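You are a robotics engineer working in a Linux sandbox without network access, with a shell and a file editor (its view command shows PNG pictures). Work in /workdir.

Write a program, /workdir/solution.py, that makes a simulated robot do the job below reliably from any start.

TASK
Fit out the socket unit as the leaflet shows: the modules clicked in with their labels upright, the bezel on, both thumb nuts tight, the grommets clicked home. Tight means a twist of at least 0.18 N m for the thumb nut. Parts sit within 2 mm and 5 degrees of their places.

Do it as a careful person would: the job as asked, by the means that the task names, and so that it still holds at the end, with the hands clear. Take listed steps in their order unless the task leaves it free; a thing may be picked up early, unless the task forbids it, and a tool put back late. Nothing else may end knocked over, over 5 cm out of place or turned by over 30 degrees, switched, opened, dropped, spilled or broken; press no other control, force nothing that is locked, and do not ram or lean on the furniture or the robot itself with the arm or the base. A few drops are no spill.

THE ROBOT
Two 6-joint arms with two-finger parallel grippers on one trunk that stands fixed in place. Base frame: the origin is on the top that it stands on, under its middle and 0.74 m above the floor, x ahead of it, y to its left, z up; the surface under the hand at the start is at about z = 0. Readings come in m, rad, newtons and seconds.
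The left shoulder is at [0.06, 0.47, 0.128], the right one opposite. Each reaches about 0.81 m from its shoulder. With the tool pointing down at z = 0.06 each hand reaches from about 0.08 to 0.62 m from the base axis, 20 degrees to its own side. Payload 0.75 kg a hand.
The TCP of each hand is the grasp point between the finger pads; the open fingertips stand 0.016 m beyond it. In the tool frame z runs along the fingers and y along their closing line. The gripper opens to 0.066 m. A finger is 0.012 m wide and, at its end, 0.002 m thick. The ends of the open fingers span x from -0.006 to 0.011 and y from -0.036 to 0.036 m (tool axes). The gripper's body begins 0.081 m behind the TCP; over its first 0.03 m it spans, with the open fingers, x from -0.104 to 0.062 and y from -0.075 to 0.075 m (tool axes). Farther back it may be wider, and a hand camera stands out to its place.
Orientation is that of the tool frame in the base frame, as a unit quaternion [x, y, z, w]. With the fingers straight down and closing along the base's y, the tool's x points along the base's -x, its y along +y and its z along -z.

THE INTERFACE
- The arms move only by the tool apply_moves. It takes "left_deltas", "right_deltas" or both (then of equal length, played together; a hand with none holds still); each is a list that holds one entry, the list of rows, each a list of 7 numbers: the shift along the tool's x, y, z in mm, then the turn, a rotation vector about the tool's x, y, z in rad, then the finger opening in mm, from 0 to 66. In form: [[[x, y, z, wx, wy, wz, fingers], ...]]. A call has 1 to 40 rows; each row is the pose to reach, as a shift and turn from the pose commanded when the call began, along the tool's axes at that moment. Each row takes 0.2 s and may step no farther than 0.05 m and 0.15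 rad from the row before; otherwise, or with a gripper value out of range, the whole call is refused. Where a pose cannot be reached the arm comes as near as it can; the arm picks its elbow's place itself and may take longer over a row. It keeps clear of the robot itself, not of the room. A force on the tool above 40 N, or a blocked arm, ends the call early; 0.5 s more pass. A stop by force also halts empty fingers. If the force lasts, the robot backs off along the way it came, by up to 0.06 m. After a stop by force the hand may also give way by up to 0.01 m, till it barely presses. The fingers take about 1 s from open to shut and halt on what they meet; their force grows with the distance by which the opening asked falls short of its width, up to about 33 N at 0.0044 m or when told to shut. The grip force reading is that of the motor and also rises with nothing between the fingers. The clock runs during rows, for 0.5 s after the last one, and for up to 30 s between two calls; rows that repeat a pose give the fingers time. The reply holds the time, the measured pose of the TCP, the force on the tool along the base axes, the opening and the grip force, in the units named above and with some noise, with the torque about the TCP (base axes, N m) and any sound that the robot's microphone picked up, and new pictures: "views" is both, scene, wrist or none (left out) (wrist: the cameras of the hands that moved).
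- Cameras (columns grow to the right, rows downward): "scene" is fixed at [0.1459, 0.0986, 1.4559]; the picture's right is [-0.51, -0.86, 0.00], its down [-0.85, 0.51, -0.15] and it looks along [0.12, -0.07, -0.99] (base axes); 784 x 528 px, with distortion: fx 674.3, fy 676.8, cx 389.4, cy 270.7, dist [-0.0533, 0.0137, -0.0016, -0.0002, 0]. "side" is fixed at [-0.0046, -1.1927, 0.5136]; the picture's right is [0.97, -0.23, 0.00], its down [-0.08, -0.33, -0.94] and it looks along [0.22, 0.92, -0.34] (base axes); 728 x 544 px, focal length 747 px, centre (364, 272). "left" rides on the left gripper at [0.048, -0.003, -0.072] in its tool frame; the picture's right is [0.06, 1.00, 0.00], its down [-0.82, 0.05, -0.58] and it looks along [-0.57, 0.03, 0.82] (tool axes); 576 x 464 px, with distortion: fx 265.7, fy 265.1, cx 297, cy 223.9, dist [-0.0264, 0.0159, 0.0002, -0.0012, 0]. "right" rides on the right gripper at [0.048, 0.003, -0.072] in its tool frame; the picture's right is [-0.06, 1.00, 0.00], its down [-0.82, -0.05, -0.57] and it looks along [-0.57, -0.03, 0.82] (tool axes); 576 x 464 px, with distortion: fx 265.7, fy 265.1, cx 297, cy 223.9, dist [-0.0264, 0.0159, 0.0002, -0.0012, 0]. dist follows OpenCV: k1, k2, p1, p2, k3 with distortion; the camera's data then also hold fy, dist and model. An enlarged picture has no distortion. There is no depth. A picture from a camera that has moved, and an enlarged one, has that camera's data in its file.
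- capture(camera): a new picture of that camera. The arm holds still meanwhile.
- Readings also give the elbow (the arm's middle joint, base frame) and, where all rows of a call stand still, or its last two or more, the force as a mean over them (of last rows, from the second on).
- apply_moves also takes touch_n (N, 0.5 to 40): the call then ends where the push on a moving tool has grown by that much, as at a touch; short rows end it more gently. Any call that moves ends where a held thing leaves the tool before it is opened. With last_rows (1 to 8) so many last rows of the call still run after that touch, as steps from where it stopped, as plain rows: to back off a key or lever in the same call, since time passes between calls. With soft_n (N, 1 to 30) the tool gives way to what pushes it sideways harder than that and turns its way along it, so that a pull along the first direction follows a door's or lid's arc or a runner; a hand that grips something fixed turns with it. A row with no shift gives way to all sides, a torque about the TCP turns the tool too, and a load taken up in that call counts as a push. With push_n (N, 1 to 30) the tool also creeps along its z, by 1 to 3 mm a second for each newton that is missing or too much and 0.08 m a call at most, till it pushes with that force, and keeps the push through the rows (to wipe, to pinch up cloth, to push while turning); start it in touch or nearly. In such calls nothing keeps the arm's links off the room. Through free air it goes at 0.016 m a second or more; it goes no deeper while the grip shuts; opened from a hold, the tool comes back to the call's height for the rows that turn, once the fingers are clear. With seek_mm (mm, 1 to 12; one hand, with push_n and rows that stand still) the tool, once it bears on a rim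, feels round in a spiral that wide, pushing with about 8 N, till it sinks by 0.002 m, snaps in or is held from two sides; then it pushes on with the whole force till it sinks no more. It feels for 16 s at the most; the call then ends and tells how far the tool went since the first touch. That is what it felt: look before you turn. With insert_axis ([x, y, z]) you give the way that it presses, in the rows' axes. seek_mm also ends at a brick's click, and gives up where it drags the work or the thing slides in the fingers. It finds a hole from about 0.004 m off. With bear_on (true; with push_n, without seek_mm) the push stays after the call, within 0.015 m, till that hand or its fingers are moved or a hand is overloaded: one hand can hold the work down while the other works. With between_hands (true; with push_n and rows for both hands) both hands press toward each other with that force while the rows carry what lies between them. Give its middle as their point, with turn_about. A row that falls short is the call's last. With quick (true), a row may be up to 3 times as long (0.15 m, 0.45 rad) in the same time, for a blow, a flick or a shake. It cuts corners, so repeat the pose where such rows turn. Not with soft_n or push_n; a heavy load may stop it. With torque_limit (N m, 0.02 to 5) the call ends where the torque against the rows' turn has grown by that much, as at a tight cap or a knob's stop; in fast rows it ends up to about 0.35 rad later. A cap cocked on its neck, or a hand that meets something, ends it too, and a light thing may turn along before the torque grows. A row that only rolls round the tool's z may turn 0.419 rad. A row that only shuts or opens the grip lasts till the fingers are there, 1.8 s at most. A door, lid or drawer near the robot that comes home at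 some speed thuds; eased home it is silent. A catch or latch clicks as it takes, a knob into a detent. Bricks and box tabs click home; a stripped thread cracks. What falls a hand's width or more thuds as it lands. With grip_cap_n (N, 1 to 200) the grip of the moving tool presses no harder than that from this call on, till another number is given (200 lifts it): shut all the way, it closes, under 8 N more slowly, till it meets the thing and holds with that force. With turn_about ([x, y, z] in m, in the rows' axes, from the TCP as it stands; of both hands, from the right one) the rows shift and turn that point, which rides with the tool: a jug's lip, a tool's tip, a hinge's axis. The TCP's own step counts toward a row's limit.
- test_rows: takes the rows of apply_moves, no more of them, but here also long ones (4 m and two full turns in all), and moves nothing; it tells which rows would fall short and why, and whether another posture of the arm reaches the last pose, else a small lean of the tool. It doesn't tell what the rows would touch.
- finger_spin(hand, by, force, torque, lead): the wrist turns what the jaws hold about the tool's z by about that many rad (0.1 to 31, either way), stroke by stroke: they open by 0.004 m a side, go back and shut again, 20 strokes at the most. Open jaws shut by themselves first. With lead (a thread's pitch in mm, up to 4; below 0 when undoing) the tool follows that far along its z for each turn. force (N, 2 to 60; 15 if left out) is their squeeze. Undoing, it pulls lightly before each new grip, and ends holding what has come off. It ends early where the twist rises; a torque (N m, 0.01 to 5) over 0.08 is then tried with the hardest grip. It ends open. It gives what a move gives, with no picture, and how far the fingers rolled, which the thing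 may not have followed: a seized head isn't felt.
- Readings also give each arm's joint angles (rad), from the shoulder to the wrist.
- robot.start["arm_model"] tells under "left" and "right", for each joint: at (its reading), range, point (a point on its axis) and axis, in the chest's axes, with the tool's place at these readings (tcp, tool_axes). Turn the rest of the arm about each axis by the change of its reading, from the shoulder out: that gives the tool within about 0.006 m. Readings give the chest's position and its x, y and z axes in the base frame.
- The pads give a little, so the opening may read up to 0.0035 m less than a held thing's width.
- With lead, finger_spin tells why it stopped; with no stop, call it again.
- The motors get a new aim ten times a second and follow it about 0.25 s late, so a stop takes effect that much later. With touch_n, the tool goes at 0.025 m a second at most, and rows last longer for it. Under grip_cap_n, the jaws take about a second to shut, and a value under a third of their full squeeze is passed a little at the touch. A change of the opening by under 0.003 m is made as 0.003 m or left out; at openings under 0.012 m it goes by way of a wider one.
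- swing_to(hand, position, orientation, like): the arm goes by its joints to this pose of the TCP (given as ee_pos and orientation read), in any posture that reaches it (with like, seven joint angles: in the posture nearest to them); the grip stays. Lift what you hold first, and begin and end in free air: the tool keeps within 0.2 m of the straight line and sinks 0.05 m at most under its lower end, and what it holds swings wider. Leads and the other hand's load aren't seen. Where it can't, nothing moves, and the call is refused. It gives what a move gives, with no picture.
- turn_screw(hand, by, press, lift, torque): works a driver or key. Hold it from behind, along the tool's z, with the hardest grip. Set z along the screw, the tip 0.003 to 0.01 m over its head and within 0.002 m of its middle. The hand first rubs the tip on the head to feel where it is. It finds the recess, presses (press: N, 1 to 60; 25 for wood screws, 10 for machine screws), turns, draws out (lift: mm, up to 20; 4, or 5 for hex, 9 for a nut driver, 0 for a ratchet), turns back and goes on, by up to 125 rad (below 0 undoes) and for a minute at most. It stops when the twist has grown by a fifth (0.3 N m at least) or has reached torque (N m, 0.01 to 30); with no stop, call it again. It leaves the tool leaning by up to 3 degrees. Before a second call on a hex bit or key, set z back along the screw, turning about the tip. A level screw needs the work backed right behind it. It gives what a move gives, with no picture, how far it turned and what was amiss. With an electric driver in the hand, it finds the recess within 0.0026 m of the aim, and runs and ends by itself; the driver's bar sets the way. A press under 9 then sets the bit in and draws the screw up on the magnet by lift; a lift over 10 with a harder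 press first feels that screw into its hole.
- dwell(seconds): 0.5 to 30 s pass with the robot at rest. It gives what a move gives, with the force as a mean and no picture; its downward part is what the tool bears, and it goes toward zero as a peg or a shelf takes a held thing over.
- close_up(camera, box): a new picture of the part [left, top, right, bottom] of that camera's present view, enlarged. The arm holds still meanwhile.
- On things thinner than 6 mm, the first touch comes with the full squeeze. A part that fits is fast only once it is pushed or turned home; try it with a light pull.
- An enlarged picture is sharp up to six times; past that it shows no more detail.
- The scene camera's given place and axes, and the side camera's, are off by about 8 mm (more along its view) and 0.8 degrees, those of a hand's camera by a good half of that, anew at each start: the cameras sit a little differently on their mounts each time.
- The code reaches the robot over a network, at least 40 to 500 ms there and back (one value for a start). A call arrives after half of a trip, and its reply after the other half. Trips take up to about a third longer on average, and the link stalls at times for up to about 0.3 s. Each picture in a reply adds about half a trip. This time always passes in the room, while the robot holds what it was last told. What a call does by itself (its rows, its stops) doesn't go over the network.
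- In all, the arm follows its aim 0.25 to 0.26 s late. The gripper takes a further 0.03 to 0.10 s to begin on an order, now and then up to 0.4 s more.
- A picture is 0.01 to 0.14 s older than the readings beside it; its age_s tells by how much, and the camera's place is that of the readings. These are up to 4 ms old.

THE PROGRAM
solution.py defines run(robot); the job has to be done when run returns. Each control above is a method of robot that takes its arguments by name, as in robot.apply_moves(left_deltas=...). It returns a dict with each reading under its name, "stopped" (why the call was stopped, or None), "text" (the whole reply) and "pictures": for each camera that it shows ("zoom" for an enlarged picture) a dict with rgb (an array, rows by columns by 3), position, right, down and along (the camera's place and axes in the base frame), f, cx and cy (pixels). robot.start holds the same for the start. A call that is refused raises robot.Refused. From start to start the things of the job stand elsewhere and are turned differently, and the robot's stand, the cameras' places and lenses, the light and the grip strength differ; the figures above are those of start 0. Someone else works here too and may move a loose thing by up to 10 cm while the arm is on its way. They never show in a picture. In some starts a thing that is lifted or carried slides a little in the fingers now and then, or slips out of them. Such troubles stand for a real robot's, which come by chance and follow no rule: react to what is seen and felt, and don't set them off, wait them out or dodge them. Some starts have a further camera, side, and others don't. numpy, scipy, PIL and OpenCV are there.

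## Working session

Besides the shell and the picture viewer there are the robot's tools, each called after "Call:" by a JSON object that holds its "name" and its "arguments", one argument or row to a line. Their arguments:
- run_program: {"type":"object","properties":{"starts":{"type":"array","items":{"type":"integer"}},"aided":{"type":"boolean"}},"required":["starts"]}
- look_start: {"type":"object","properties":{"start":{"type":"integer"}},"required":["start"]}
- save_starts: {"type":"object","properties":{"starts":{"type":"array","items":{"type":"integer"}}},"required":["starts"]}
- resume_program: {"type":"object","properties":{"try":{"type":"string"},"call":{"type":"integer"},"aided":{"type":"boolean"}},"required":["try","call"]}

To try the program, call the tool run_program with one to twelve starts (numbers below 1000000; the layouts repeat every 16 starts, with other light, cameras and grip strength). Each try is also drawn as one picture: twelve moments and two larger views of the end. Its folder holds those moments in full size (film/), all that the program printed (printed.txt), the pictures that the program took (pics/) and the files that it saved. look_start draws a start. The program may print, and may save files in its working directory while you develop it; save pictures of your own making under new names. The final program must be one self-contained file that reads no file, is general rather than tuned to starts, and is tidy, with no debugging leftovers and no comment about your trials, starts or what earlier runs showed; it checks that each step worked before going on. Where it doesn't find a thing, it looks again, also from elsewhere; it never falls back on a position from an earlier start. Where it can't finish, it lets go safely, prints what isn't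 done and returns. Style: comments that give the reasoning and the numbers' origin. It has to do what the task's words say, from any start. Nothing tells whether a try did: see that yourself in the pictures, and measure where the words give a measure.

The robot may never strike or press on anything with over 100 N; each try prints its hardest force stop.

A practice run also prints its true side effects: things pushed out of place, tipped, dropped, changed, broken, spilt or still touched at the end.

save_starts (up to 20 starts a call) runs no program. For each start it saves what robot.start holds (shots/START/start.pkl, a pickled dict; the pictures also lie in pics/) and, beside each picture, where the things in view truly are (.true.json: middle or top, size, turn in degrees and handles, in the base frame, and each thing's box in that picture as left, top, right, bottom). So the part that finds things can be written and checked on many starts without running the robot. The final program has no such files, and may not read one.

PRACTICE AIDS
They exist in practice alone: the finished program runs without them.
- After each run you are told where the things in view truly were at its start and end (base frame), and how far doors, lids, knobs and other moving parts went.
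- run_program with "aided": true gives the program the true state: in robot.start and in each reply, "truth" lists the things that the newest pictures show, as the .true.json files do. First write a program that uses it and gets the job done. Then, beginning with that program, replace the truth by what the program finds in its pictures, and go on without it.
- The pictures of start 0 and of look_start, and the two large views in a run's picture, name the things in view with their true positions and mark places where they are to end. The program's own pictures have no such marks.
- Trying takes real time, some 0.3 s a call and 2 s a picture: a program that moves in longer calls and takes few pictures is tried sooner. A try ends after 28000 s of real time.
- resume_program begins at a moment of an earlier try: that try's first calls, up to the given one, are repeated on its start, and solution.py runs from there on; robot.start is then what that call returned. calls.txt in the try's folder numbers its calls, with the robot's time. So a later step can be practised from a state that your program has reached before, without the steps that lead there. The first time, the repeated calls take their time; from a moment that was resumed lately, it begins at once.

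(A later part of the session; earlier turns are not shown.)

Call:
{"name": "run_program", "arguments": {
  "starts": [115,116,117,118,119,120,121,122,123,125,126,127]
}}

```text
start 115: the program ran to its end; ended at 1941 s after 1129 calls; force stops 0; side effects: none; picture: runs/049_start115/film.png
truly, at the start (base frame, m): socket unit housing middle [0.176, -0.069, 0.033], turned -88.0 degrees; bezel middle [0.443, 0.035, 0.019], turned -82.0 degrees; mains socket module middle [0.377, 0.245, 0.02], turned 48.0 degrees; mains socket module middle [0.133, 0.144, 0.02], turned 52.0 degrees; switch module middle [0.204, 0.386, 0.02], turned -108.0 degrees; charging module middle [0.472, -0.408, 0.011], turned -67.0 degrees; laptop module middle [0.402, -0.168, 0.011], turned 78.0 degrees; video module middle [0.136, 0.256, 0.011], turned 6.0 degrees; network module middle [0.485, -0.242, 0.011], turned 99.0 degrees; network module middle [0.374, -0.31, 0.011], turned 103.0 degrees; audio module middle [0.273, -0.367, 0.011], turned -167.0 degrees; thumb nut middle [0.328, -0.148, 0.007], turned -82.0 degrees; cable grommet middle [0.295, 0.135, 0.014], turned 7.0 degrees; thumb nut middle [0.337, -0.222, 0.007], turned -56.0 degrees; cable grommet middle [0.511, 0.336, 0.014], turned -96.0 degrees; bezel rest middle [0.443, 0.035, 0.007], turned -82.0 degrees
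truly, at the end (base frame, m): socket unit housing middle [0.176, -0.069, 0.033], turned -88.0 degrees; bezel middle [0.175, -0.068, 0.05], turned -88.0 degrees; mains socket module middle [0.2, -0.068, 0.035], turned 92.0 degrees; mains socket module middle [0.198, -0.022, 0.035], turned 92.0 degrees; switch module middle [0.201, -0.114, 0.035], turned -88.0 degrees; charging module middle [0.151, -0.012, 0.035], turned -88.0 degrees; laptop module middle [0.151, -0.035, 0.035], turned -88.0 degrees; video module middle [0.152, -0.058, 0.035], turned -88.0 degrees; network module middle [0.153, -0.081, 0.035], turned -88.0 degrees; network module middle [0.154, -0.104, 0.035], turned -88.0 degrees; audio module middle [0.155, -0.127, 0.035], turned -88.0 degrees; thumb nut middle [0.142, 0.03, 0.061], turned -73.0 degrees; cable grommet middle [0.206, -0.168, 0.049], turned 11.0 degrees; thumb nut middle [0.149, -0.17, 0.061], turned -101.0 degrees; cable grommet middle [0.198, 0.032, 0.049], turned -150.0 degrees
Trying anew: the video module isn't where it was.
The socket unit is fitted out.

start 116: the program ran to its end; ended at 1784 s after 1081 calls; force stops 0; side effects: none; picture: runs/049_start116/film.png
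truly, at the start (base frame, m): socket unit housing middle [0.128, 0.05, 0.033], turned -90.0 degrees; bezel middle [0.406, -0.023, 0.019], turned -83.0 degrees; mains socket module middle [0.056, 0.238, 0.02], turned 152.0 degrees; mains socket module middle [0.244, 0.345, 0.02], turned -175.0 degrees; switch module middle [0.474, 0.185, 0.02], turned 70.0 degrees; charging module middle [0.28, -0.159, 0.011], turned 87.0 degrees; laptop module middle [0.428, -0.401, 0.011], turned 109.0 degrees; video module middle [0.358, 0.208, 0.011], turned -2.0 degrees; network module middle [0.159, -0.325, 0.011], turned -152.0 degrees; network module middle [0.274, 0.049, 0.011], turned 90.0 degrees; audio module middle [0.318, -0.259, 0.011], turned -51.0 degrees; thumb nut middle [0.466, -0.264, 0.007], turned -158.0 degrees; cable grommet middle [0.443, 0.365, 0.014], turned -153.0 degrees; thumb nut middle [0.175, -0.131, 0.007], turned -161.0 degrees; cable grommet middle [0.366, 0.269, 0.014], turned -97.0 degrees; bezel rest middle [0.406, -0.023, 0.007], turned -83.0 degrees
truly, at the end (base frame, m): socket unit housing middle [0.128, 0.05, 0.033], turned -90.0 degrees; bezel middle [0.129, 0.05, 0.05], turned -90.0 degrees; mains socket module middle [0.151, 0.096, 0.035], turned 91.0 degrees; mains socket module middle [0.152, 0.05, 0.035], turned 90.0 degrees; switch module middle [0.152, 0.004, 0.035], turned -90.0 degrees; charging module middle [0.104, 0.107, 0.035], turned -90.0 degrees; laptop module middle [0.104, 0.084, 0.035], turned -90.0 degrees; video module middle [0.105, 0.061, 0.035], turned -90.0 degrees; network module middle [0.105, 0.038, 0.035], turned -90.0 degrees; network module middle [0.105, 0.015, 0.035], turned -90.0 degrees; audio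 module middle [0.105, -0.008, 0.035], turned -90.0 degrees; thumb nut middle [0.098, -0.05, 0.061], turned -96.0 degrees; cable grommet middle [0.155, -0.05, 0.049], turned 125.0 degrees; thumb nut middle [0.096, 0.15, 0.061], turned 8.0 degrees; cable grommet middle [0.153, 0.15, 0.049], turned -134.0 degrees
The socket unit is fitted out.

start 117: the program ran to its end; ended at 680 s after 246 calls; force stops 0; side effects: none; picture: runs/049_start117/film.png
truly, at the start (base frame, m): socket unit housing middle [0.171, -0.148, 0.033], turned 85.0 degrees; bezel middle [0.456, -0.051, 0.019], turned -89.0 degrees; mains socket module middle [0.462, 0.365, 0.02], turned 78.0 degrees; mains socket module middle [0.227, 0.238, 0.02], turned -173.0 degrees; switch module middle [0.207, 0.084, 0.02], turned -44.0 degrees; charging module middle [0.301, -0.266, 0.011], turned 26.0 degrees; laptop module middle [0.174, -0.351, 0.011], turned -137.0 degrees; video module middle [0.451, 0.183, 0.011], turned 171.0 degrees; network module middle [0.55, -0.228, 0.011], turned -53.0 degrees; network module middle [0.318, -0.156, 0.011], turned -144.0 degrees; audio module middle [0.309, -0.021, 0.011], turned 100.0 degrees; thumb nut middle [0.353, -0.42, 0.007], turned -24.0 degrees; cable grommet middle [0.316, 0.04, 0.014], turned 52.0 degrees; thumb nut middle [0.51, -0.307, 0.007], turned -19.0 degrees; cable grommet middle [0.294, 0.125, 0.014], turned -3.0 degrees; bezel rest middle [0.456, -0.051, 0.007], turned -89.0 degrees
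truly, at the end (base frame, m): socket unit housing middle [0.171, -0.148, 0.033], turned 85.0 degrees; bezel middle [0.456, -0.051, 0.019], turned -89.0 degrees; mains socket module middle [0.462, 0.365, 0.02], turned 78.0 degrees; mains socket module middle [0.227, 0.238, 0.02], turned -173.0 degrees; switch module middle [0.207, 0.084, 0.02], turned -44.0 degrees; charging module middle [0.301, -0.266, 0.011], turned 26.0 degrees; laptop module middle [0.174, -0.351, 0.011], turned -137.0 degrees; video module middle [0.451, 0.183, 0.011], turned 171.0 degrees; network module middle [0.55, -0.228, 0.011], turned -53.0 degrees; network module middle [0.318, -0.156, 0.011], turned -144.0 degrees; audio module middle [0.309, -0.021, 0.011], turned 100.0 degrees; thumb nut middle [0.353, -0.42, 0.007], turned -24.0 degrees; cable grommet middle [0.316, 0.04, 0.014], turned 52.0 degrees; thumb nut middle [0.51, -0.307, 0.007], turned -19.0 degrees; cable grommet middle [0.294, 0.125, 0.014], turned -3.0 degrees
Trying anew: too few pictures of the housing agree.
Trying anew: too few pictures of the housing agree.
Trying anew: too few pictures of the housing agree.
Not done: first mains module, second mains module, switch module, charging module, laptop module, video module, blue network module, yellow network module, audio module, bezel, first thumb nut, second thumb nut, first grommet, second grommet.

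start 118: the program ran to its end; ended at 1857 s after 1120 calls; force stops 0; side effects: none; picture: runs/049_start118/film.png
truly, at the start (base frame, m): socket unit housing middle [0.195, 0.004, 0.033], turned -109.0 degrees; bezel middle [0.428, 0.084, 0.019], turned -92.0 degrees; mains socket module middle [0.2, 0.31, 0.02], turned -123.0 degrees; mains socket module middle [0.291, 0.321, 0.02], turned -24.0 degrees; switch module middle [0.289, 0.209, 0.02], turned 120.0 degrees; charging module middle [0.149, -0.316, 0.011], turned -72.0 degrees; laptop module middle [0.177, -0.215, 0.011], turned -115.0 degrees; video module middle [0.048, 0.119, 0.011], turned 104.0 degrees; network module middle [0.369, -0.122, 0.011], turned 61.0 degrees; network module middle [0.31, -0.326, 0.011], turned -142.0 degrees; audio module middle [0.49, -0.099, 0.011], turned -84.0 degrees; thumb nut middle [0.251, -0.186, 0.007], turned 72.0 degrees; cable grommet middle [0.395, 0.261, 0.014], turned -150.0 degrees; thumb nut middle [0.375, -0.225, 0.007], turned 137.0 degrees; cable grommet middle [0.29, 0.459, 0.014], turned 29.0 degrees; bezel rest middle [0.428, 0.084, 0.007], turned -92.0 degrees
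truly, at the end (base frame, m): socket unit housing middle [0.194, 0.004, 0.033], turned -109.0 degrees; bezel middle [0.194, 0.005, 0.05], turned -109.0 degrees; mains socket module middle [0.217, -0.004, 0.035], turned -109.0 degrees; mains socket module middle [0.232, 0.04, 0.035], turned -109.0 degrees; switch module middle [0.201, -0.047, 0.035], turned -110.0 degrees; charging module middle [0.191, 0.066, 0.035], turned -109.0 degrees; laptop module middle [0.184, 0.045, 0.035], turned -109.0 degrees; video module middle [0.176, 0.023, 0.035], turned -109.0 degrees; network module middle [0.168, 0.001, 0.035], turned -109.0 degrees; network module middle [0.161, -0.021, 0.035], turned -109.0 degrees; audio module middle [0.153, -0.042, 0.035], turned -109.0 degrees; thumb nut middle [0.198, 0.109, 0.061], turned 85.0 degrees; cable grommet middle [0.252, 0.09, 0.049], turned -163.0 degrees; thumb nut middle [0.132, -0.08, 0.061], turned 141.0 degrees; cable grommet middle [0.186, -0.099, 0.049], turned -50.0 degrees
The socket unit is fitted out.

start 119: the program ran to its end; ended at 2139 s after 1148 calls; force stops 0; side effects: none; picture: runs/049_start119/film.png
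truly, at the start (base frame, m): socket unit housing middle [0.147, 0.015, 0.033], turned 97.0 degrees; bezel middle [0.421, 0.04, 0.019], turned -87.0 degrees; mains socket module middle [0.332, 0.367, 0.02], turned 9.0 degrees; mains socket module middle [0.374, 0.273, 0.02], turned -129.0 degrees; switch module middle [0.236, 0.227, 0.02], turned -135.0 degrees; charging module middle [0.177, -0.257, 0.011], turned 67.0 degrees; laptop module middle [0.279, -0.06, 0.011], turned 34.0 degrees; video module middle [0.41, 0.398, 0.011], turned 19.0 degrees; network module middle [0.242, -0.328, 0.011], turned 96.0 degrees; network module middle [0.319, -0.246, 0.011], turned 81.0 degrees; audio module middle [0.393, -0.344, 0.011], turned -175.0 degrees; thumb nut middle [0.074, -0.171, 0.007], turned 62.0 degrees; cable grommet middle [0.12, 0.238, 0.014], turned -99.0 degrees; thumb nut middle [0.344, -0.131, 0.007], turned -105.0 degrees; cable grommet middle [0.137, 0.3, 0.014], turned 142.0 degrees; bezel rest middle [0.421, 0.04, 0.007], turned -87.0 degrees
truly, at the end (base frame, m): socket unit housing middle [0.147, 0.015, 0.033], turned 97.0 degrees; bezel middle [0.148, 0.015, 0.05], turned 97.0 degrees; mains socket module middle [0.124, 0.012, 0.035], turned -83.0 degrees; mains socket module middle [0.129, -0.034, 0.035], turned 97.0 degrees; switch module middle [0.118, 0.058, 0.035], turned 98.0 degrees; charging module middle [0.177, -0.039, 0.035], turned 97.0 degrees; laptop module middle [0.175, -0.016, 0.035], turned 97.0 degrees; video module middle [0.172, 0.007, 0.035], turned 97.0 degrees; network module middle [0.169, 0.029, 0.035], turned 97.0 degrees; network module middle [0.166, 0.052, 0.035], turned 97.0 degrees; audio module middle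 [0.163, 0.075, 0.035], turned 97.0 degrees; thumb nut middle [0.165, 0.118, 0.061], turned -44.0 degrees; cable grommet middle [0.134, -0.087, 0.049], turned -66.0 degrees; thumb nut middle [0.19, -0.08, 0.061], turned -98.0 degrees; cable grommet middle [0.108, 0.111, 0.049], turned 135.0 degrees
Trying anew: the laptop module isn't where it was.
The socket unit is fitted out.

start 120: the program ran to its end; ended at 2100 s after 1151 calls; force stops 0; side effects: none; picture: runs/049_start120/film.png
truly, at the start (base frame, m): socket unit housing middle [0.21, 0.065, 0.033], turned 89.0 degrees; bezel middle [0.428, 0.01, 0.019], turned -108.0 degrees; mains socket module middle [0.267, 0.436, 0.02], turned 3.0 degrees; mains socket module middle [0.105, 0.273, 0.02], turned -143.0 degrees; switch module middle [0.457, 0.478, 0.02], turned -73.0 degrees; charging module middle [0.167, -0.133, 0.011], turned 12.0 degrees; laptop module middle [0.461, -0.266, 0.011], turned 173.0 degrees; video module middle [0.289, 0.249, 0.011], turned -57.0 degrees; network module middle [0.312, -0.183, 0.011], turned 109.0 degrees; network module middle [0.49, -0.192, 0.011], turned -14.0 degrees; audio module middle [0.219, -0.279, 0.011], turned 49.0 degrees; thumb nut middle [0.239, -0.116, 0.007], turned -133.0 degrees; cable grommet middle [0.455, 0.245, 0.014], turned -6.0 degrees; thumb nut middle [0.403, -0.214, 0.007], turned 36.0 degrees; cable grommet middle [0.391, 0.252, 0.014], turned -62.0 degrees; bezel rest middle [0.428, 0.01, 0.007], turned -108.0 degrees
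truly, at the end (base frame, m): socket unit housing middle [0.21, 0.065, 0.033], turned 89.0 degrees; bezel middle [0.211, 0.065, 0.05], turned 89.0 degrees; mains socket module middle [0.187, 0.066, 0.035], turned -91.0 degrees; mains socket module middle [0.186, 0.02, 0.035], turned -91.0 degrees; switch module middle [0.187, 0.112, 0.035], turned 89.0 degrees; charging module middle [0.233, 0.007, 0.035], turned 89.0 degrees; laptop module middle [0.233, 0.03, 0.035], turned 89.0 degrees; video module middle [0.233, 0.053, 0.035], turned 89.0 degrees; network module middle [0.234, 0.076, 0.035], turned 89.0 degrees; network module middle [0.234, 0.099, 0.035], turned 89.0 degrees; audio module middle [0.235, 0.122, 0.035], turned 89.0 degrees; thumb nut middle [0.239, -0.035, 0.061], turned 178.0 degrees; cable grommet middle [0.186, 0.166, 0.049], turned -47.0 degrees; thumb nut middle [0.243, 0.165, 0.061], turned 56.0 degrees; cable grommet middle [0.182, -0.034, 0.049], turned -134.0 degrees
Trying anew: the left arm fell short of its goal.
Trying anew: something has been moved.
The socket unit is fitted out.

start 121: the program ran to its end; ended at 1821 s after 1090 calls; force stops 0; side effects: none; picture: runs/049_start121/film.png
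truly, at the start (base frame, m): socket unit housing middle [0.232, -0.009, 0.033], turned -85.0 degrees; bezel middle [0.419, 0.064, 0.019], turned -95.0 degrees; mains socket module middle [0.144, 0.283, 0.02], turned 150.0 degrees; mains socket module middle [0.093, 0.117, 0.02], turned 50.0 degrees; switch module middle [0.401, 0.336, 0.02], turned -158.0 degrees; charging module middle [0.194, -0.255, 0.011], turned -8.0 degrees; laptop module middle [0.166, -0.353, 0.011], turned -12.0 degrees; video module middle [0.282, 0.191, 0.011], turned -44.0 degrees; network module middle [0.322, -0.213, 0.011], turned -137.0 degrees; network module middle [0.3, -0.38, 0.011], turned -101.0 degrees; audio module middle [0.461, -0.126, 0.011], turned -52.0 degrees; thumb nut middle [0.387, -0.148, 0.007], turned 77.0 degrees; cable grommet middle [0.394, 0.432, 0.014], turned 56.0 degrees; thumb nut middle [0.313, -0.283, 0.007], turned 155.0 degrees; cable grommet middle [0.312, 0.358, 0.014], turned -151.0 degrees; bezel rest middle [0.419, 0.064, 0.007], turned -95.0 degrees
truly, at the end (base frame, m): socket unit housing middle [0.231, -0.009, 0.033], turned -85.0 degrees; bezel middle [0.231, -0.008, 0.05], turned -85.0 degrees; mains socket module middle [0.251, 0.039, 0.035], turned 95.0 degrees; mains socket module middle [0.255, -0.007, 0.035], turned 95.0 degrees; switch module middle [0.259, -0.053, 0.035], turned -85.0 degrees; charging module middle [0.203, 0.047, 0.035], turned -85.0 degrees; laptop module middle [0.205, 0.024, 0.035], turned -85.0 degrees; video module middle [0.207, 0.001, 0.035], turned -85.0 degrees; network module middle [0.209, -0.022, 0.035], turned -85.0 degrees; network module middle [0.211, -0.045, 0.035], turned -85.0 degrees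; audio module middle [0.213, -0.068, 0.035], turned -85.0 degrees; thumb nut middle [0.192, 0.088, 0.061], turned -166.0 degrees; cable grommet middle [0.266, -0.106, 0.049], turned -30.0 degrees; thumb nut middle [0.209, -0.111, 0.061], turned -169.0 degrees; cable grommet middle [0.249, 0.093, 0.049], turned -164.0 degrees
Trying anew: something has been moved.
The socket unit is fitted out.

start 122: the program ran to its end; ended at 2037 s after 1176 calls; force stops 0; side effects: none; picture: runs/049_start122/film.png
truly, at the start (base frame, m): socket unit housing middle [0.159, 0.045, 0.033], turned -105.0 degrees; bezel middle [0.374, -0.025, 0.019], turned -94.0 degrees; mains socket module middle [0.299, 0.184, 0.02], turned -177.0 degrees; mains socket module middle [0.367, 0.155, 0.02], turned -97.0 degrees; switch module middle [0.039, 0.303, 0.02], turned -149.0 degrees; charging module middle [0.251, -0.162, 0.011], turned 95.0 degrees; laptop module middle [0.229, -0.357, 0.011], turned -46.0 degrees; video module middle [0.403, 0.263, 0.011], turned -93.0 degrees; network module middle [0.066, -0.198, 0.011], turned -25.0 degrees; network module middle [0.415, -0.335, 0.011], turned -84.0 degrees; audio module middle [0.142, -0.207, 0.011], turned 176.0 degrees; thumb nut middle [0.233, -0.249, 0.007], turned -61.0 degrees; cable grommet middle [0.006, 0.164, 0.014], turned -65.0 degrees; thumb nut middle [0.325, -0.247, 0.007], turned 79.0 degrees; cable grommet middle [0.254, 0.368, 0.014], turned -127.0 degrees; bezel rest middle [0.374, -0.025, 0.007], turned -94.0 degrees
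truly, at the end (base frame, m): socket unit housing middle [0.159, 0.045, 0.033], turned -105.0 degrees; bezel middle [0.158, 0.045, 0.05], turned -105.0 degrees; mains socket module middle [0.193, 0.083, 0.035], turned 75.0 degrees; mains socket module middle [0.181, 0.039, 0.035], turned -105.0 degrees; switch module middle [0.17, -0.005, 0.035], turned -104.0 degrees; charging module middle [0.151, 0.107, 0.035], turned -105.0 degrees; laptop module middle [0.145, 0.084, 0.035], turned -105.0 degrees; video module middle [0.139, 0.062, 0.035], turned -105.0 degrees; network module middle [0.133, 0.04, 0.035], turned -105.0 degrees; network module middle [0.127, 0.018, 0.035], turned -105.0 degrees; audio module middle [0.121, -0.005, 0.035], turned -105.0 degrees; thumb nut middle [0.103, -0.044, 0.061], turned -111.0 degrees; cable grommet middle [0.158, -0.058, 0.049], turned -18.0 degrees; thumb nut middle [0.154, 0.15, 0.061], turned 34.0 degrees; cable grommet middle [0.209, 0.135, 0.049], turned -175.0 degrees
Trying anew: the charging module has caught on its way in.
The socket unit is fitted out.

start 123: the program ran to its end; ended at 2080 s after 1117 calls; force stops 0; side effects: none; picture: runs/049_start123/film.png
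truly, at the start (base frame, m): socket unit housing middle [0.209, 0.077, 0.033], turned -64.0 degrees; bezel middle [0.45, 0.112, 0.019], turned -89.0 degrees; mains socket module middle [0.243, 0.462, 0.02], turned -137.0 degrees; mains socket module middle [0.298, 0.297, 0.02], turned -91.0 degrees; switch module middle [0.37, 0.291, 0.02], turned -86.0 degrees; charging module middle [0.39, -0.066, 0.011], turned 3.0 degrees; laptop module middle [0.228, -0.275, 0.011], turned -77.0 degrees; video module middle [0.261, 0.38, 0.011], turned 15.0 degrees; network module middle [0.46, -0.083, 0.011], turned -168.0 degrees; network module middle [0.233, -0.192, 0.011], turned 64.0 degrees; audio module middle [0.301, -0.296, 0.011], turned -174.0 degrees; thumb nut middle [0.346, -0.137, 0.007], turned 87.0 degrees; cable grommet middle [0.171, 0.28, 0.014], turned -177.0 degrees; thumb nut middle [0.373, -0.227, 0.007], turned -98.0 degrees; cable grommet middle [0.461, 0.487, 0.014], turned 3.0 degrees; bezel rest middle [0.45, 0.112, 0.007], turned -89.0 degrees
truly, at the end (base frame, m): socket unit housing middle [0.209, 0.077, 0.033], turned -64.0 degrees; bezel middle [0.209, 0.076, 0.05], turned -64.0 degrees; mains socket module middle [0.23, 0.087, 0.035], turned 116.0 degrees; mains socket module middle [0.21, 0.129, 0.035], turned -64.0 degrees; switch module middle [0.25, 0.046, 0.035], turned -64.0 degrees; charging module middle [0.162, 0.118, 0.035], turned -64.0 degrees; laptop module middle [0.172, 0.098, 0.035], turned -64.0 degrees; video module middle [0.182, 0.077, 0.035], turned -64.0 degrees; network module middle [0.193, 0.056, 0.035], turned -64.0 degrees; network module middle [0.203, 0.036, 0.035], turned -64.0 degrees; audio module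 middle [0.213, 0.015, 0.035], turned -64.0 degrees; thumb nut middle [0.225, -0.027, 0.061], turned 62.0 degrees; cable grommet middle [0.188, 0.178, 0.049], turned 178.0 degrees; thumb nut middle [0.137, 0.153, 0.061], turned -60.0 degrees; cable grommet middle [0.276, -0.002, 0.049], turned -129.0 degrees
The socket unit is fitted out.

start 125: the program ran to its end; ended at 1902 s after 1171 calls; force stops 0; side effects: none; picture: runs/049_start125/film.png
truly, at the start (base frame, m): socket unit housing middle [0.207, -0.019, 0.033], turned -60.0 degrees; bezel middle [0.434, -0.063, 0.019], turned -87.0 degrees; mains socket module middle [0.398, 0.272, 0.02], turned -3.0 degrees; mains socket module middle [0.142, 0.309, 0.02], turned 79.0 degrees; switch module middle [0.135, 0.185, 0.02], turned -40.0 degrees; charging module middle [0.411, -0.363, 0.011], turned 91.0 degrees; laptop module middle [0.34, -0.317, 0.011], turned -16.0 degrees; video module middle [0.3, 0.182, 0.011], turned 112.0 degrees; network module middle [0.313, -0.238, 0.011], turned 49.0 degrees; network module middle [0.112, -0.204, 0.011], turned -141.0 degrees; audio module middle [0.194, -0.327, 0.011], turned 155.0 degrees; thumb nut middle [0.454, -0.422, 0.007], turned 97.0 degrees; cable grommet middle [0.51, 0.115, 0.014], turned 3.0 degrees; thumb nut middle [0.458, -0.236, 0.007], turned 123.0 degrees; cable grommet middle [0.346, 0.398, 0.014], turned 112.0 degrees; bezel rest middle [0.434, -0.063, 0.007], turned -87.0 degrees
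truly, at the end (base frame, m): socket unit housing middle [0.207, -0.02, 0.033], turned -60.0 degrees; bezel middle [0.207, -0.02, 0.05], turned -60.0 degrees; mains socket module middle [0.227, -0.008, 0.035], turned -60.0 degrees; mains socket module middle [0.204, 0.032, 0.035], turned 120.0 degrees; switch module middle [0.25, -0.048, 0.035], turned -60.0 degrees; charging module middle [0.158, 0.018, 0.035], turned -60.0 degrees; laptop module middle [0.169, -0.002, 0.035], turned -60.0 degrees; video module middle [0.181, -0.022, 0.035], turned -60.0 degrees; network module middle [0.192, -0.041, 0.035], turned -60.0 degrees; network module middle [0.204, -0.061, 0.035], turned -60.0 degrees; audio module middle [0.215, -0.081, 0.035], turned -60.0 degrees; thumb nut middle [0.13, 0.051, 0.061], turned 115.0 degrees; cable grommet middle [0.179, 0.08, 0.049], turned -146.0 degrees; thumb nut middle [0.23, -0.122, 0.061], turned 79.0 degrees; cable grommet middle [0.279, -0.093, 0.049], turned -170.0 degrees
Trying anew: the fingers missed the blue network module.
The socket unit is fitted out.

start 126: the program ran to its end; ended at 1118 s after 413 calls; force stops 0; side effects: none; picture: runs/049_start126/film.png
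truly, at the start (base frame, m): socket unit housing middle [0.129, 0.07, 0.033], turned -90.0 degrees; bezel middle [0.336, -0.047, 0.019], turned -92.0 degrees; mains socket module middle [0.52, 0.244, 0.02], turned -46.0 degrees; mains socket module middle [0.255, 0.374, 0.02], turned 8.0 degrees; switch module middle [0.364, 0.201, 0.02], turned -3.0 degrees; charging module middle [0.131, -0.199, 0.011], turned -126.0 degrees; laptop module middle [0.452, -0.187, 0.011], turned -170.0 degrees; video module middle [0.435, 0.225, 0.011], turned -162.0 degrees; network module middle [0.35, -0.241, 0.011], turned 132.0 degrees; network module middle [0.235, -0.228, 0.011], turned 13.0 degrees; audio module middle [0.307, -0.328, 0.011], turned -43.0 degrees; thumb nut middle [0.138, -0.335, 0.007], turned -106.0 degrees; cable grommet middle [0.253, 0.153, 0.014], turned -54.0 degrees; thumb nut middle [0.092, -0.105, 0.007], turned -128.0 degrees; cable grommet middle [0.251, 0.226, 0.014], turned -101.0 degrees; bezel rest middle [0.336, -0.047, 0.007], turned -92.0 degrees
truly, at the end (base frame, m): socket unit housing middle [0.129, 0.07, 0.033], turned -90.0 degrees; bezel middle [0.336, -0.047, 0.019], turned -92.0 degrees; mains socket module middle [0.578, 0.257, 0.02], turned -45.0 degrees; mains socket module middle [0.153, 0.116, 0.035], turned -90.0 degrees; switch module middle [0.364, 0.201, 0.02], turned -3.0 degrees; charging module middle [0.131, -0.199, 0.011], turned -126.0 degrees; laptop module middle [0.452, -0.187, 0.011], turned -170.0 degrees; video module middle [0.435, 0.225, 0.011], turned -162.0 degrees; network module middle [0.35, -0.241, 0.011], turned 132.0 degrees; network module middle [0.235, -0.228, 0.011], turned 13.0 degrees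; audio module middle [0.307, -0.328, 0.011], turned -43.0 degrees; thumb nut middle [0.138, -0.335, 0.007], turned -106.0 degrees; cable grommet middle [0.253, 0.153, 0.014], turned -54.0 degrees; thumb nut middle [0.092, -0.105, 0.007], turned -128.0 degrees; cable grommet middle [0.251, 0.226, 0.014], turned -101.0 degrees
Trying anew: the second mains module isn't where it was.
Trying anew: no way was found to take the second mains module to its place.
Trying anew: no way was found to take the second mains module to its place.
Trying anew: no way was found to take the second mains module to its place.
Trying anew: no way was found to take the second mains module to its place.
Trying anew: no way was found to take the second mains module to its place.
Trying anew: no way was found to take the second mains module to its place.
Trying anew: no way was found to take the second mains module to its place.
Trying anew: no way was found to take the second mains module to its place.
Trying anew: no way was found to take the second mains module to its place.
Trying anew: no way was found to take the second mains module to its place.
Trying anew: no way was found to take the second mains module to its place.
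Trying anew: no way was found to take the second mains module to its place.
Trying anew: no way was found to take the second mains module to its place.
Trying anew: no way was found to take the second mains module to its place.
Trying anew: no way was found to take the second mains module to its place.
Trying anew: no way was found to take the second mains module to its place.
Trying anew: no way was found to take the second mains module to its place.
Not done: second mains module, switch module, charging module, laptop module, video module, blue network module, yellow network module, audio module, bezel, first thumb nut, second thumb nut, first grommet, second grommet.

start 127: the program ran to its end; ended at 1867 s after 1082 calls; force stops 0; side effects: none; picture: runs/049_start127/film.png
truly, at the start (base frame, m): socket unit housing middle [0.175, 0.0, 0.033], turned -90.0 degrees; bezel middle [0.343, 0.025, 0.019], turned -98.0 degrees; mains socket module middle [0.038, 0.175, 0.02], turned 151.0 degrees; mains socket module middle [0.219, 0.311, 0.02], turned 94.0 degrees; switch module middle [0.382, 0.273, 0.02], turned 157.0 degrees; charging module middle [0.314, -0.268, 0.011], turned 22.0 degrees; laptop module middle [0.38, -0.191, 0.011], turned 157.0 degrees; video module middle [0.286, 0.297, 0.011], turned -161.0 degrees; network module middle [0.076, -0.337, 0.011], turned -69.0 degrees; network module middle [0.231, -0.352, 0.011], turned 138.0 degrees; audio module middle [0.144, -0.243, 0.011], turned -100.0 degrees; thumb nut middle [0.078, -0.104, 0.007], turned -76.0 degrees; cable grommet middle [0.213, 0.223, 0.014], turned -112.0 degrees; thumb nut middle [0.41, -0.273, 0.007], turned -17.0 degrees; cable grommet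 middle [0.424, 0.373, 0.014], turned 114.0 degrees; bezel rest middle [0.343, 0.025, 0.007], turned -98.0 degrees
truly, at the end (base frame, m): socket unit housing middle [0.175, 0.0, 0.033], turned -90.0 degrees; bezel middle [0.176, 0.0, 0.05], turned -90.0 degrees; mains socket module middle [0.199, 0.046, 0.035], turned 90.0 degrees; mains socket module middle [0.199, 0.0, 0.035], turned 90.0 degrees; switch module middle [0.199, -0.046, 0.035], turned -90.0 degrees; charging module middle [0.151, 0.057, 0.035], turned -90.0 degrees; laptop module middle [0.152, 0.034, 0.035], turned -90.0 degrees; video module middle [0.152, 0.011, 0.035], turned -90.0 degrees; network module middle [0.152, -0.012, 0.035], turned -90.0 degrees; network module middle [0.152, -0.035, 0.035], turned -90.0 degrees; audio module middle [0.152, -0.058, 0.035], turned -90.0 degrees; thumb nut middle [0.144, 0.1, 0.061], turned -144.0 degrees; cable grommet middle [0.201, 0.1, 0.049], turned -117.0 degrees; thumb nut middle [0.144, -0.1, 0.061], turned 74.0 degrees; cable grommet middle [0.201, -0.1, 0.049], turned 57.0 degrees
Trying anew: the first mains module has caught on its way in.
The socket unit is fitted out.
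```

```bash
cd /workdir && wc -l src/* && cat src/a_*.py src/b_*.py
```

```text
   187 src/a_geom.py
   345 src/b_see.py
    91 src/c_kin.py
   236 src/d_arm.py
   248 src/e_parts.py
   156 src/f_cal.py
   397 src/g_bench.py
   126 src/h_plan.py
   444 src/i_do.py
    15 src/j_run.py
  2245 total
"""Fits out the socket unit: nine modules, the bezel, two thumb nuts and two grommets, in the leaflet's order.

Things are found by laying their measured shapes on the pictures' edges and colours. The hands are
first calibrated on the housing. Each part is then measured from close by, taken (and, if it lies on
its side or out of reach, set down and taken anew), led to its place by pictures that show both it
and the housing, and clicked or screwed home. A step that fails raises Mishap, and the part is seen
to afresh from wherever it then is. Lengths are in metres, unless a name or a comment says otherwise.
"""
import collections
import contextlib
import copy
import functools
import itertools
import math
import operator
import re

import cv2
import numpy as np
from scipy.spatial import ConvexHull
from scipy.spatial.transform import Rotation

MM = 1e-3
DEG = np.pi / 180
X, Y, Z = np.eye(3)
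RANDOM = np.random.default_rng(0)


# ---------------------------------------------------------------- poses (4 x 4, metres)

def turn(vector):
    """The pose that only turns, by a rotation vector."""
    T = np.eye(4)
    T[:3, :3] = Rotation.from_rotvec(vector).as_matrix()
    return T


def shift(x, y=None, z=None):
    """The pose that only shifts, by a vector or by three numbers."""
    T = np.eye(4)
    T[:3, 3] = x if y is None else (x, y, z)
    return T


def inv(T):
    out = np.eye(4)
    out[:3, :3] = T[:3, :3].T
    out[:3, 3] = -T[:3, :3].T @ T[:3, 3]
    return out


def carry(T, points):
    return points @ T[:3, :3].T + T[:3, 3]


def rotvec(T):
    return Rotation.from_matrix(T[:3, :3]).as_rotvec()


def gap(A, B):
    """The shift and the turn (base axes) that lead from pose A to pose B."""
    return np.r_[B[:3, 3] - A[:3, 3], rotvec(B @ inv(A))]


def nudge(T, step):
    """T shifted by step[:3] and turned about its own origin by step[3:] (base axes)."""
    out = turn(step[3:]) @ T
    out[:3, 3] = T[:3, 3] + step[:3]
    return out


def norm(v):
    return np.linalg.norm(v, axis=-1)


def raised(T, height):
    return shift(0, 0, height) @ T


def heading(T):
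    return np.arctan2(T[1, 0], T[0, 0])


def level(T, z):
    """T stood level at height z, with its heading kept."""
    return shift(T[0, 3], T[1, 3], z) @ turn(Z * heading(T))


DOWN = turn(Y * np.pi)      # fingers straight down, closing along y


# ---------------------------------------------------------------- shapes

def slab(size_x, size_y, z0, z1, x=0.0, y=0.0):
    """Corners of a box, from millimetres: the lower ring, then the upper one."""
    ring = np.array([(-1, -1), (1, -1), (1, 1), (-1, 1)]) * (size_x / 2, size_y / 2) + (x, y)
    return np.array([(*p, z) for z in (z0, z1) for p in ring]) * MM


def drum(diameter, z0, z1, x=0.0, y=0.0, sides=24):
    """Corners of an upright cylinder, likewise."""
    a = np.arange(sides) * 2 * np.pi / sides
    ring = np.c_[np.cos(a), np.sin(a)] * diameter / 2 / np.cos(np.pi / sides) + (x, y)
    return np.array([(*p, z) for z in (z0, z1) for p in ring]) * MM


def rim(prism):
    """The edges round the top of a slab or drum."""
    top = prism[len(prism) // 2:]
    return list(zip(top, np.roll(top, -1, axis=0)))


def edges_of(prism):
    """All its edges; a drum has no upright ones."""
    n = len(prism) // 2
    return rim(prism) + rim(prism[::-1]) + (list(zip(prism[:n], prism[n:])) if n == 4 else [])


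def planes_of(corners):
    """A convex solid as its faces' planes: normal and offset, positive outside."""
    return np.unique(np.round(ConvexHull(corners).equations, 6), axis=0)


def placed(T, solids):
    back = inv(T)
    return [planes @ back for planes in solids]


def distance(points, planes):
    """How far points lie outside a convex solid (too little, off its corners)."""
    return (points @ planes[:, :3].T + planes[:, 3]).max(axis=-1)


def spread(segments, step):
    """Points along segments, about one step apart, each with its stretch of the segment."""
    points, stretches = [], []
    for a, b in segments:
        n = max(1, round(norm(b - a) / step))
        points += [a + (b - a) * (i + 0.5) / n for i in range(n)]
        stretches += [(b - a) / n] * n
    return np.array(points), np.array(stretches)


def skin(corners, step):
    """Points on the faces of a convex solid, about one step apart and clear of its edges."""
    hull, points = ConvexHull(corners), []
    for plane in planes_of(corners):
        face = hull.points[np.abs(hull.points @ plane[:3] + plane[3]) < 1e-5]
        middle = face.mean(axis=0)
        sides = face[1:] - face[0]
        u = sides[norm(sides).argmin()] / norm(sides).min()
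        axes = np.array([u, np.cross(plane[:3], u)])
        sizes = np.ptp((face - middle) @ axes.T, axis=0)
        counts = np.maximum(np.round(sizes / step), 1).astype(int)
        grid = itertools.product(*((np.arange(n) + 0.5) / n - 0.5 for n in counts))
        points += [middle + (np.array(cell) * sizes) @ axes for cell in grid]
    points = np.array(points)
    return points[distance(points, planes_of(corners)) < 1e-5]


def outline(corners, step):
    """Points all over a slab or drum: its corners, its edges and its faces."""
    return np.vstack([corners, spread(edges_of(corners), step)[0], skin(corners, 1.5 * step)])


class Shape:
    """A thing as the cameras and the hands meet it: convex solids, edges, coloured faces."""

    def __init__(self, prisms, edges, paint=(), step=3 * MM):
        self.prisms, self.corners = list(prisms), np.vstack(prisms)
        self.solids = [planes_of(p) for p in prisms]
        self.points, self.stretches = spread(edges, step)
        self.paint = list(paint)            # pairs of a colour's name and points that have it
        self.middle = (self.corners.min(axis=0) + self.corners.max(axis=0)) / 2

    def joined(self, part, T, edged, painted):
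        """This shape with another one fixed to it at T, with or without its edges and its colours."""
        both = copy.copy(self)
        both.prisms = self.prisms + [carry(T, p) for p in part.prisms]
        both.solids = self.solids + placed(T, part.solids)
        points = np.vstack([self.points, carry(T, part.points)])
        stretches = np.vstack([self.stretches, part.stretches @ T[:3, :3].T])
        bare = np.min([distance(points, planes) for planes in both.solids], axis=0) > -0.5 * MM
        bare[len(self.points):] &= edged
        both.points, both.stretches = points[bare], stretches[bare]
        both.paint = self.paint + [(name, carry(T, spots)) for name, spots in part.paint if painted]
        return both


# ---------------------------------------------------------------- pictures

class View:
    """One picture, with the best known pose of its camera and the solids that block its sight."""

    def __init__(self, picture, camera_pose=None, blockers=(), gains=1.0):
        self.rgb = np.clip(picture["rgb"] * np.float32(gains), 0, 255).astype(np.uint8)
        self.focal = np.array([picture["f"], picture.get("fy", picture["f"])], float)
        self.centre = np.array([picture["cx"], picture["cy"]], float) - 0.5     # to pixel middles
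        self.lens = np.array(picture.get("dist", np.zeros(5)), float)
        self.pose = given_pose(picture) if camera_pose is None else camera_pose
        self.blockers = list(blockers)

    def project(self, points):
        c = carry(inv(self.pose), points)
        depth = np.maximum(c[..., 2], 1e-3)
        x, y = c[..., 0] / depth, c[..., 1] / depth
        r2 = np.minimum(x * x + y * y, 3.0)
        k1, k2, p1, p2 = self.lens[:4]
        radial = 1 + r2 * (k1 + k2 * r2)
        bent = np.stack([x * radial + 2 * p1 * x * y + p2 * (r2 + 2 * x * x),
                         y * radial + p1 * (r2 + 2 * y * y) + 2 * p2 * x * y], axis=-1)
        return bent * self.focal + self.centre

    def depth(self, points):
        return (points - self.pose[:3, 3]) @ self.pose[:3, 2]

    def scale(self, point):
        """Pixels a metre at that point."""
        return self.focal[0] / max(self.depth(point), 0.02)

    def margin(self, points):
        """How many pixels inside the picture points lie."""
        uv = self.project(points)
        inside = np.minimum(uv, np.array(self.rgb.shape[1::-1]) - 1 - uv).min(axis=-1)
        return np.where(self.depth(points) > 0.02, inside, -1e3)

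    def clear(self, points, solids, slack):
        """Which points no solid hides; the solids count as smaller by slack."""
        seen = np.ones(len(points), bool)
        rays = self.pose[:3, 3] - points
        for planes in solids:
            start = points @ planes[:, :3].T + planes[:, 3] + slack
            rate = rays @ planes[:, :3].T
            cross = -start / np.where(np.abs(rate) < 1e-12, 1e-12, rate)
            enter = np.where(rate < -1e-12, cross, 0).max(axis=1)
            leave = np.where(rate > -1e-12, cross, 1).min(axis=1)
            seen &= enter >= leave
        return seen

    def hides(self, planes, point, radius):
        """Whether a solid may hide anything within a radius of a point."""
        return not self.clear(point[None], [planes], -radius)[0]

    def faces(self, shape, T, points):
        """Which points of a shape at pose T aren't hidden by the shape itself."""
        return self.clear(carry(T, points), placed(T, shape.solids), 0.15 * MM)

    def open_to(self, points, others=()):
        """Which points lie in the picture, and behind nothing else."""
        return (self.margin(points) > 3) & self.clear(points, [*self.blockers, *others], -0.7 * MM)

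    def shows(self, shape, T, points, others=()):
        return self.faces(shape, T, points) & self.open_to(carry(T, points), others)

    def around(self, point, radius, scale):
        """The part within a radius of a point, shrunk to at most that many pixels a metre."""
        size = np.array(self.rgb.shape[1::-1])
        middle, reach = self.project(point), 1.25 * radius * self.scale(point) + 6
        low = np.clip(np.floor(middle - reach), 0, size - 16).astype(int)
        high = np.clip(np.ceil(middle + reach), low + 16, size).astype(int)
        new = np.maximum(np.round((high - low) * min(1.0, scale / self.scale(point))), 8).astype(int)
        part = copy.copy(self)
        part.rgb = cv2.resize(self.rgb[low[1]:high[1], low[0]:high[0]], tuple(map(int, new)),
                              interpolation=cv2.INTER_AREA)
        factor = new / (high - low)
        part.focal, part.centre = self.focal * factor, (self.centre - low + 0.5) * factor - 0.5
        return part

    def tones(self):
        """Logarithmic brightness, so that an edge is as strong in shade as in light."""
        return np.log(self.rgb.astype(np.float32) + 20)

    def trace(self, T, points, stretches):
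        """Edge points in the picture: place, unit normal and half of the stretch that each stands for."""
        uv = self.project(carry(T, points))
        half = self.project(carry(T, points + stretches / 2)) - uv
        along = half / (norm(half)[:, None] + 1e-9)
        return uv, along[:, ::-1] * (-1, 1), half


def given_pose(picture):
    axes = np.array([picture["right"], picture["down"], picture["along"]], float).T
    T = shift(np.array(picture["position"], float))
    T[:3, :3] = Rotation.from_matrix(axes).as_matrix()
    return T


def sample(image, uv):
    flat = uv.reshape(len(uv), -1, 2).astype(np.float32)
    values = cv2.remap(image, flat, None, cv2.INTER_LINEAR, borderMode=cv2.BORDER_REPLICATE)
    return values.reshape(*uv.shape[:-1], -1)


def edge_candidates(tones, uv, normal, half, reach):
    """The four strongest edges across each edge point: offsets (px) and strengths (0 to 1)."""
    across = np.arange(-np.ceil(reach) - 2, np.ceil(reach) + 2.1, 0.5)
    along = half * np.maximum(1, 2.5 / (norm(half) + 1e-9))[:, None]
    grid = (uv[:, None, None] + np.linspace(-1, 1, 9)[:, None, None] * along[:, None, None]
            + across[:, None] * normal[:, None, None])
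    profile = sample(tones, grid).mean(axis=1)
    slope = norm(profile[:, 4:] - profile[:, :-4])
    slope = (slope[:, :-2] + 2 * slope[:, 1:-1] + slope[:, 2:]) / 4
    before, here, after = slope[:, :-2], slope[:, 1:-1], slope[:, 2:]
    offset = across[4:-4] + 0.25 * (before - after) / np.minimum(before - 2 * here + after, -1e-9)
    # Most of a profile crosses no edge, so its lower slopes tell the picture's grain.
    grain = 0.015 + 1.5 * np.percentile(slope, 25)
    strength = np.where((here > before) & (here >= after), np.maximum(here - grain, 0), 0)
    best = np.argsort(-strength, axis=1)[:, :4]
    strength = np.take_along_axis(strength, best, axis=1)
    return np.take_along_axis(offset, best, axis=1), strength / (strength + 0.12)


class Fit:
    """A fitted pose, how many edge points it shows, the share of them that was found, and what they tell."""

    def __init__(self, pose, count=0, support=0.0, information=None):
        self.pose, self.count, self.support, self.information = pose, count, support, information


def refine(views, shape, T, doubt, expected=None, others=(), widths=(1.2 * MM, 0.6 * MM, 0.3 * MM, 0.2 * MM)):
    """Lay the shape's edges on those of the pictures, from a pose that is about right.

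    Each edge point weighs the picture's edges near it, within widths that narrow from round to
    round. doubt (a 6 x 6 covariance, as in gap) tells how far the pose may leave the expected one.
    """
    expected = T if expected is None else expected
    stiffness = np.linalg.inv(doubt)
    tones = [view.tones() for view in views]
    for width in widths:
        found = []
        for view, image in zip(views, tones):
            seen = view.shows(shape, T, shape.points, others)
            if seen.sum() < 8:
                continue
            points = shape.points[seen]
            uv, normal, half = view.trace(T, points, shape.stretches[seen])
            scale = view.scale(carry(T, shape.middle))
            sigma = max(width * scale, 0.65)
            # Bevels and blur bias whole edges alike, so many points tell little more than 30.
            error = np.hypot(0.25, 0.12 * MM * scale) * np.sqrt(max(1, len(points) / 30))
            found.append((view, points, uv, normal, sigma, error,
                          *edge_candidates(image, uv, normal, half, 3 * sigma)))
        if not found:
            return Fit(T)
        for _ in range(3):
            information, pull, shares = np.zeros((6, 6)), np.zeros(6), []
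            for view, points, uv, normal, sigma, error, offset, strength in found:
                world = carry(T, points)
                now = view.project(world)
                slope = np.stack([((view.project(world + 1e-5 * axis) - now) * normal).sum(axis=1) / 1e-5
                                  for axis in (X, Y, Z)], axis=1)
                J = np.c_[slope, np.cross(world - T[:3, 3], slope)] / error
                miss = offset - ((now - uv) * normal).sum(axis=1)[:, None]
                weight = strength * np.exp(-0.5 * (miss / sigma) ** 2)
                weight /= weight.sum(axis=1, keepdims=True) + 0.15
                shares.append(weight.sum(axis=1))
                information += J.T @ (J * shares[-1][:, None])
                pull += J.T @ (weight * miss).sum(axis=1) / error
            T = nudge(T, np.linalg.solve(information + stiffness, pull + stiffness @ gap(T, expected)))
    shares = np.concatenate(shares)
    return Fit(T, len(shares), shares.mean(), information)


def track(view, shape, T, doubt, others=(), starts=()):
    """Fit a shape that has probably stayed at T; starts are other poses from which to try.

    A wide search can be led astray by edges behind the thing, or to a tilt at which the thing
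    hides its own faint edges. So it has to explain clearly more, and more yet for each degree.
    """
    def merit(fit):
        return (fit.support - 0.15) * fit.count * (1 - 0.012 * norm(gap(T, fit.pose)[3:]) / DEG)

    close = refine([view], shape, T, doubt, None, others, np.array([0.5, 0.3, 0.2, 0.2]) * MM)
    wide = max((refine([view], shape, start, doubt, start, others, np.geomspace(2, 0.2, 5) * MM)
                for start in [T, *(starts if close.support < 0.6 else ())]), key=merit)
    return wide if merit(wide) > 1.07 * merit(close) else close


def doubt(shifts, turns, frame=np.eye(4)):
    """A covariance from standard deviations in mm and degrees, along the axes of a frame."""
    axes = np.kron(np.eye(2), frame[:3, :3])
    return axes @ np.diag(np.r_[np.multiply(shifts, MM), np.multiply(turns, DEG)] ** 2) @ axes.T


def edge_maps(view):
    """For eight directions, how clearly each pixel lies on or beside an edge that faces that way."""
    tones = cv2.GaussianBlur(view.tones(), (0, 0), 0.8)
    gx, gy = (cv2.Sobel(tones, cv2.CV_32F, *d) / 8 for d in ((1, 0), (0, 1)))
    xx, xy, yy = (cv2.blur((a * b).sum(axis=2), (3, 3)) for a, b in ((gx, gx), (gx, gy), (gy, gy)))
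    maps = []
    for angle in np.arange(8) * np.pi / 8:
        c, s = np.float32(np.cos(angle)), np.float32(np.sin(angle))
        across = np.maximum(c * c * xx + 2 * c * s * xy + s * s * yy, 0)
        strength = np.maximum(np.sqrt(across) - 1.5 * np.sqrt(np.maximum(xx + yy - across, 0)), 0)
        maps.append(strength / (strength + 0.04))
    return maps


# Colours as log(red / green) and log(blue / green), measured on the parts; light hardly changes them.
HUES = {"green": (-0.58, -0.45), "orange": (0.47, -0.70), "purple": (0.26, 0.47), "blue": (-0.38, 0.44),
        "yellow": (0.14, -1.15), "pink": (0.40, 0.10), "red": (1.12, -0.15), "brass": (0.21, -0.92),
        "card": (0.25, -0.45), "wood": (0.22, -0.38)}
WOOD = np.array([96, 74, 46.5])     # the table's red, green and blue in a usual picture


def colour_map(rgb, name):
    """How well each pixel has one of the HUES, or is any "grey", "dark", "light" or "glossy" dark (0 to 1)."""
    tones = np.log(rgb.astype(np.float32) + 12)
    a, b = tones[..., 0] - tones[..., 1], tones[..., 2] - tones[..., 1]

    def like(hue, strength, spread):
        x, y = HUES[hue]
        along, across = (a * x + b * y) / (x * x + y * y), (a * y - b * x) / math.hypot(x, y)
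        return np.exp(-0.5 * (((along - strength) / 0.22) ** 2 + (across / spread) ** 2))

    if name in HUES:
        # Glare washes out about half of a colour; a washed-out plastic mustn't be mixed up with the table.
        washed = 0.6 * like(name, 0.6, 0.16) * (1 if name in ("wood", "card") else 1 - like("wood", 1, 0.2))
        return np.maximum(like(name, 1, 0.12), washed)
    grey = np.exp(-0.5 * (a * a + (b + 0.02) ** 2) / 0.14 ** 2)
    # The mean tone is about 4.0 on a module's body, 4.35 on the housing and 4.9 on the bezel.
    dark = (4.6 - tones.mean(axis=-1)) / 0.35
    side = {"grey": 1, "dark": dark, "glossy": np.maximum(dark, 0.4), "light": 0.7 - dark}
    return grey * np.clip(side[name], 0, 1)


def search(view, shape, poses, radius, others=(), scale=1200.0, alone=False):
    """Try each pose at every shift within a radius; gives (score, pose) for each, the best first.

    The score (0 to 1) is the geometric mean of the shares of edges met, of faces that have their
    colours and, for a thing alone on the table, of bare wood round it. What is hidden counts as 0.3.
    """
    middle = carry(poses[0], shape.middle)
    part = view.around(middle, radius + norm(shape.corners - shape.middle).max() * 1.3, scale)
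    reach = int(np.ceil(radius * part.scale(middle)))
    rim_width = 2 + 2 * MM * part.scale(middle)
    maps = dict(enumerate(edge_maps(part)))
    maps.update({name: colour_map(cv2.blur(part.rgb, (3, 3)), name) for name in {"wood", *dict(shape.paint)}})
    side = 2 * reach + 1
    windows = {key: np.lib.stride_tricks.sliding_window_view(np.pad(image, reach, constant_values=0.1),
                                                             (side, side))
               for key, image in maps.items()}

    def total(key, uv):
        column, row = np.clip(np.round(uv).astype(int), 0, np.array(part.rgb.shape[1::-1]) - 1).T
        return windows[key][row, column].sum(axis=0)

    results = []
    for T in poses:
        facing = part.faces(shape, T, shape.points)
        seen = facing & part.open_to(carry(T, shape.points), others)
        if seen.sum() < 12:
            continue
        uv, normal, _ = part.trace(T, shape.points[seen], shape.stretches[seen])
        way = np.round(np.arctan2(normal[:, 1], normal[:, 0]) / (np.pi / 8)).astype(int) % 8
        terms = [(1, sum(total(k, uv[way == k]) for k in range(8)) / len(uv))]
        for name, points in shape.paint:
            points = points[part.shows(shape, T, points, others)]
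            if len(points):
                terms.append((min(1, len(points) / 12), total(name, part.project(carry(T, points))) / len(points)))
        if alone:
            terms.append((1, total("wood", halo(part.project(carry(T, shape.corners)), rim_width)) / 32))
        score = np.exp(sum(w * np.log(share + 0.01) for w, share in terms) / sum(w for w, _ in terms))
        score = 0.3 + (score - 0.3) * min(seen.sum() / min(facing.sum(), 130), 1)
        row, column = np.unravel_index(score.argmax(), score.shape)
        # The shift in the picture is taken as a shift across the table.
        spot = carry(T, shape.middle)
        here = part.project(spot)
        slope = np.stack([part.project(spot + MM * axis) - here for axis in (X, Y)], axis=1) / MM
        step = np.linalg.solve(slope.T @ slope + 1e3 * np.eye(2), slope.T @ (column - reach, row - reach))
        results.append((float(score[row, column]), shift(*step, 0) @ T))
    return sorted(results, key=lambda result: -result[0])


def rating(view, shape, fit, others=(), scale=1200.0, alone=False):
    """How sure a fit is (0 to 1): the colours tell what it is, the edges whether it lies exactly so."""
    found = search(view, shape, [fit.pose], 0.0, others, scale, alone)
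    return np.sqrt(fit.support * found[0][0]) if found else 0.0


def hue_share(view, shape, T, others):
    """The share of a shape's first coloured faces that is seen to have that colour."""
    name, points = shape.paint[0]
    points = carry(T, points[view.shows(shape, T, points, others)])
    return colour_map(sample(view.rgb, view.project(points)), name).mean() if len(points) else 0.0


def halo(uv, width):
    """32 points that lie that far outside the outline of some points in a picture."""
    ring = cv2.convexHull(uv.astype(np.float32))[:, 0].astype(float)
    sides = np.roll(ring, -1, axis=0) - ring
    lengths = norm(sides) + 1e-9
    way = (np.arange(32) + 0.5) / 32 * lengths.sum()
    k = np.searchsorted(np.cumsum(lengths), way)
    along = sides[k] / lengths[k, None]
    return ring[k] + along * (way - np.cumsum(lengths)[k] + lengths[k])[:, None] + width * along[:, ::-1] * (1, -1)


class Camera:
    """The scene camera. Its given pose is off by some 8 mm and 0.8 degrees, which `fix` makes good."""

    def __init__(self, robot, name):
        self.robot, self.name = robot, name
        self.first = robot.start["pictures"][name]
        self.fix = np.eye(4)
        # Each camera has its own cast and brightness; the table's wood, which all see at first, evens them out.
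        pixels = self.first["rgb"].reshape(-1, 3).astype(float)
        wood = pixels[(pixels[:, 0] > 1.2 * pixels[:, 2]) & (pixels[:, 1] > 25)]
        self.gains = np.clip(WOOD / np.median(wood, axis=0), 0.6, 1.5) if len(wood) > 1000 else 1.0

    def frame(self):
        """What the whole picture would take in now."""
        return View(self.first, self.fix @ given_pose(self.first))

    def view(self, picture):
        return View(picture, self.fix @ given_pose(picture), gains=self.gains)

    def look(self, points=None):
        """A new picture: the whole one, or the enlarged part that holds these points."""
        if points is None:
            return self.view(self.robot.capture(camera=self.name)["pictures"][self.name])
        size = np.array(self.first["rgb"].shape[1::-1])
        uv = np.clip(self.frame().project(points), 0, size)
        low, high = uv.min(axis=0), uv.max(axis=0)
        half = size / 2 * np.clip(((high - low) / size).max(), 1 / 6, 1)
        middle = np.clip((low + high) / 2, half, size - half)
        box = [int(round(v)) for v in (*(middle - half), *(middle + half))]
        return self.view(self.robot.close_up(camera=self.name, box=box)["pictures"]["zoom"])


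def cube(middle, reach):
    return middle + reach * np.array(list(itertools.product((-1, 1), repeat=3)))
```

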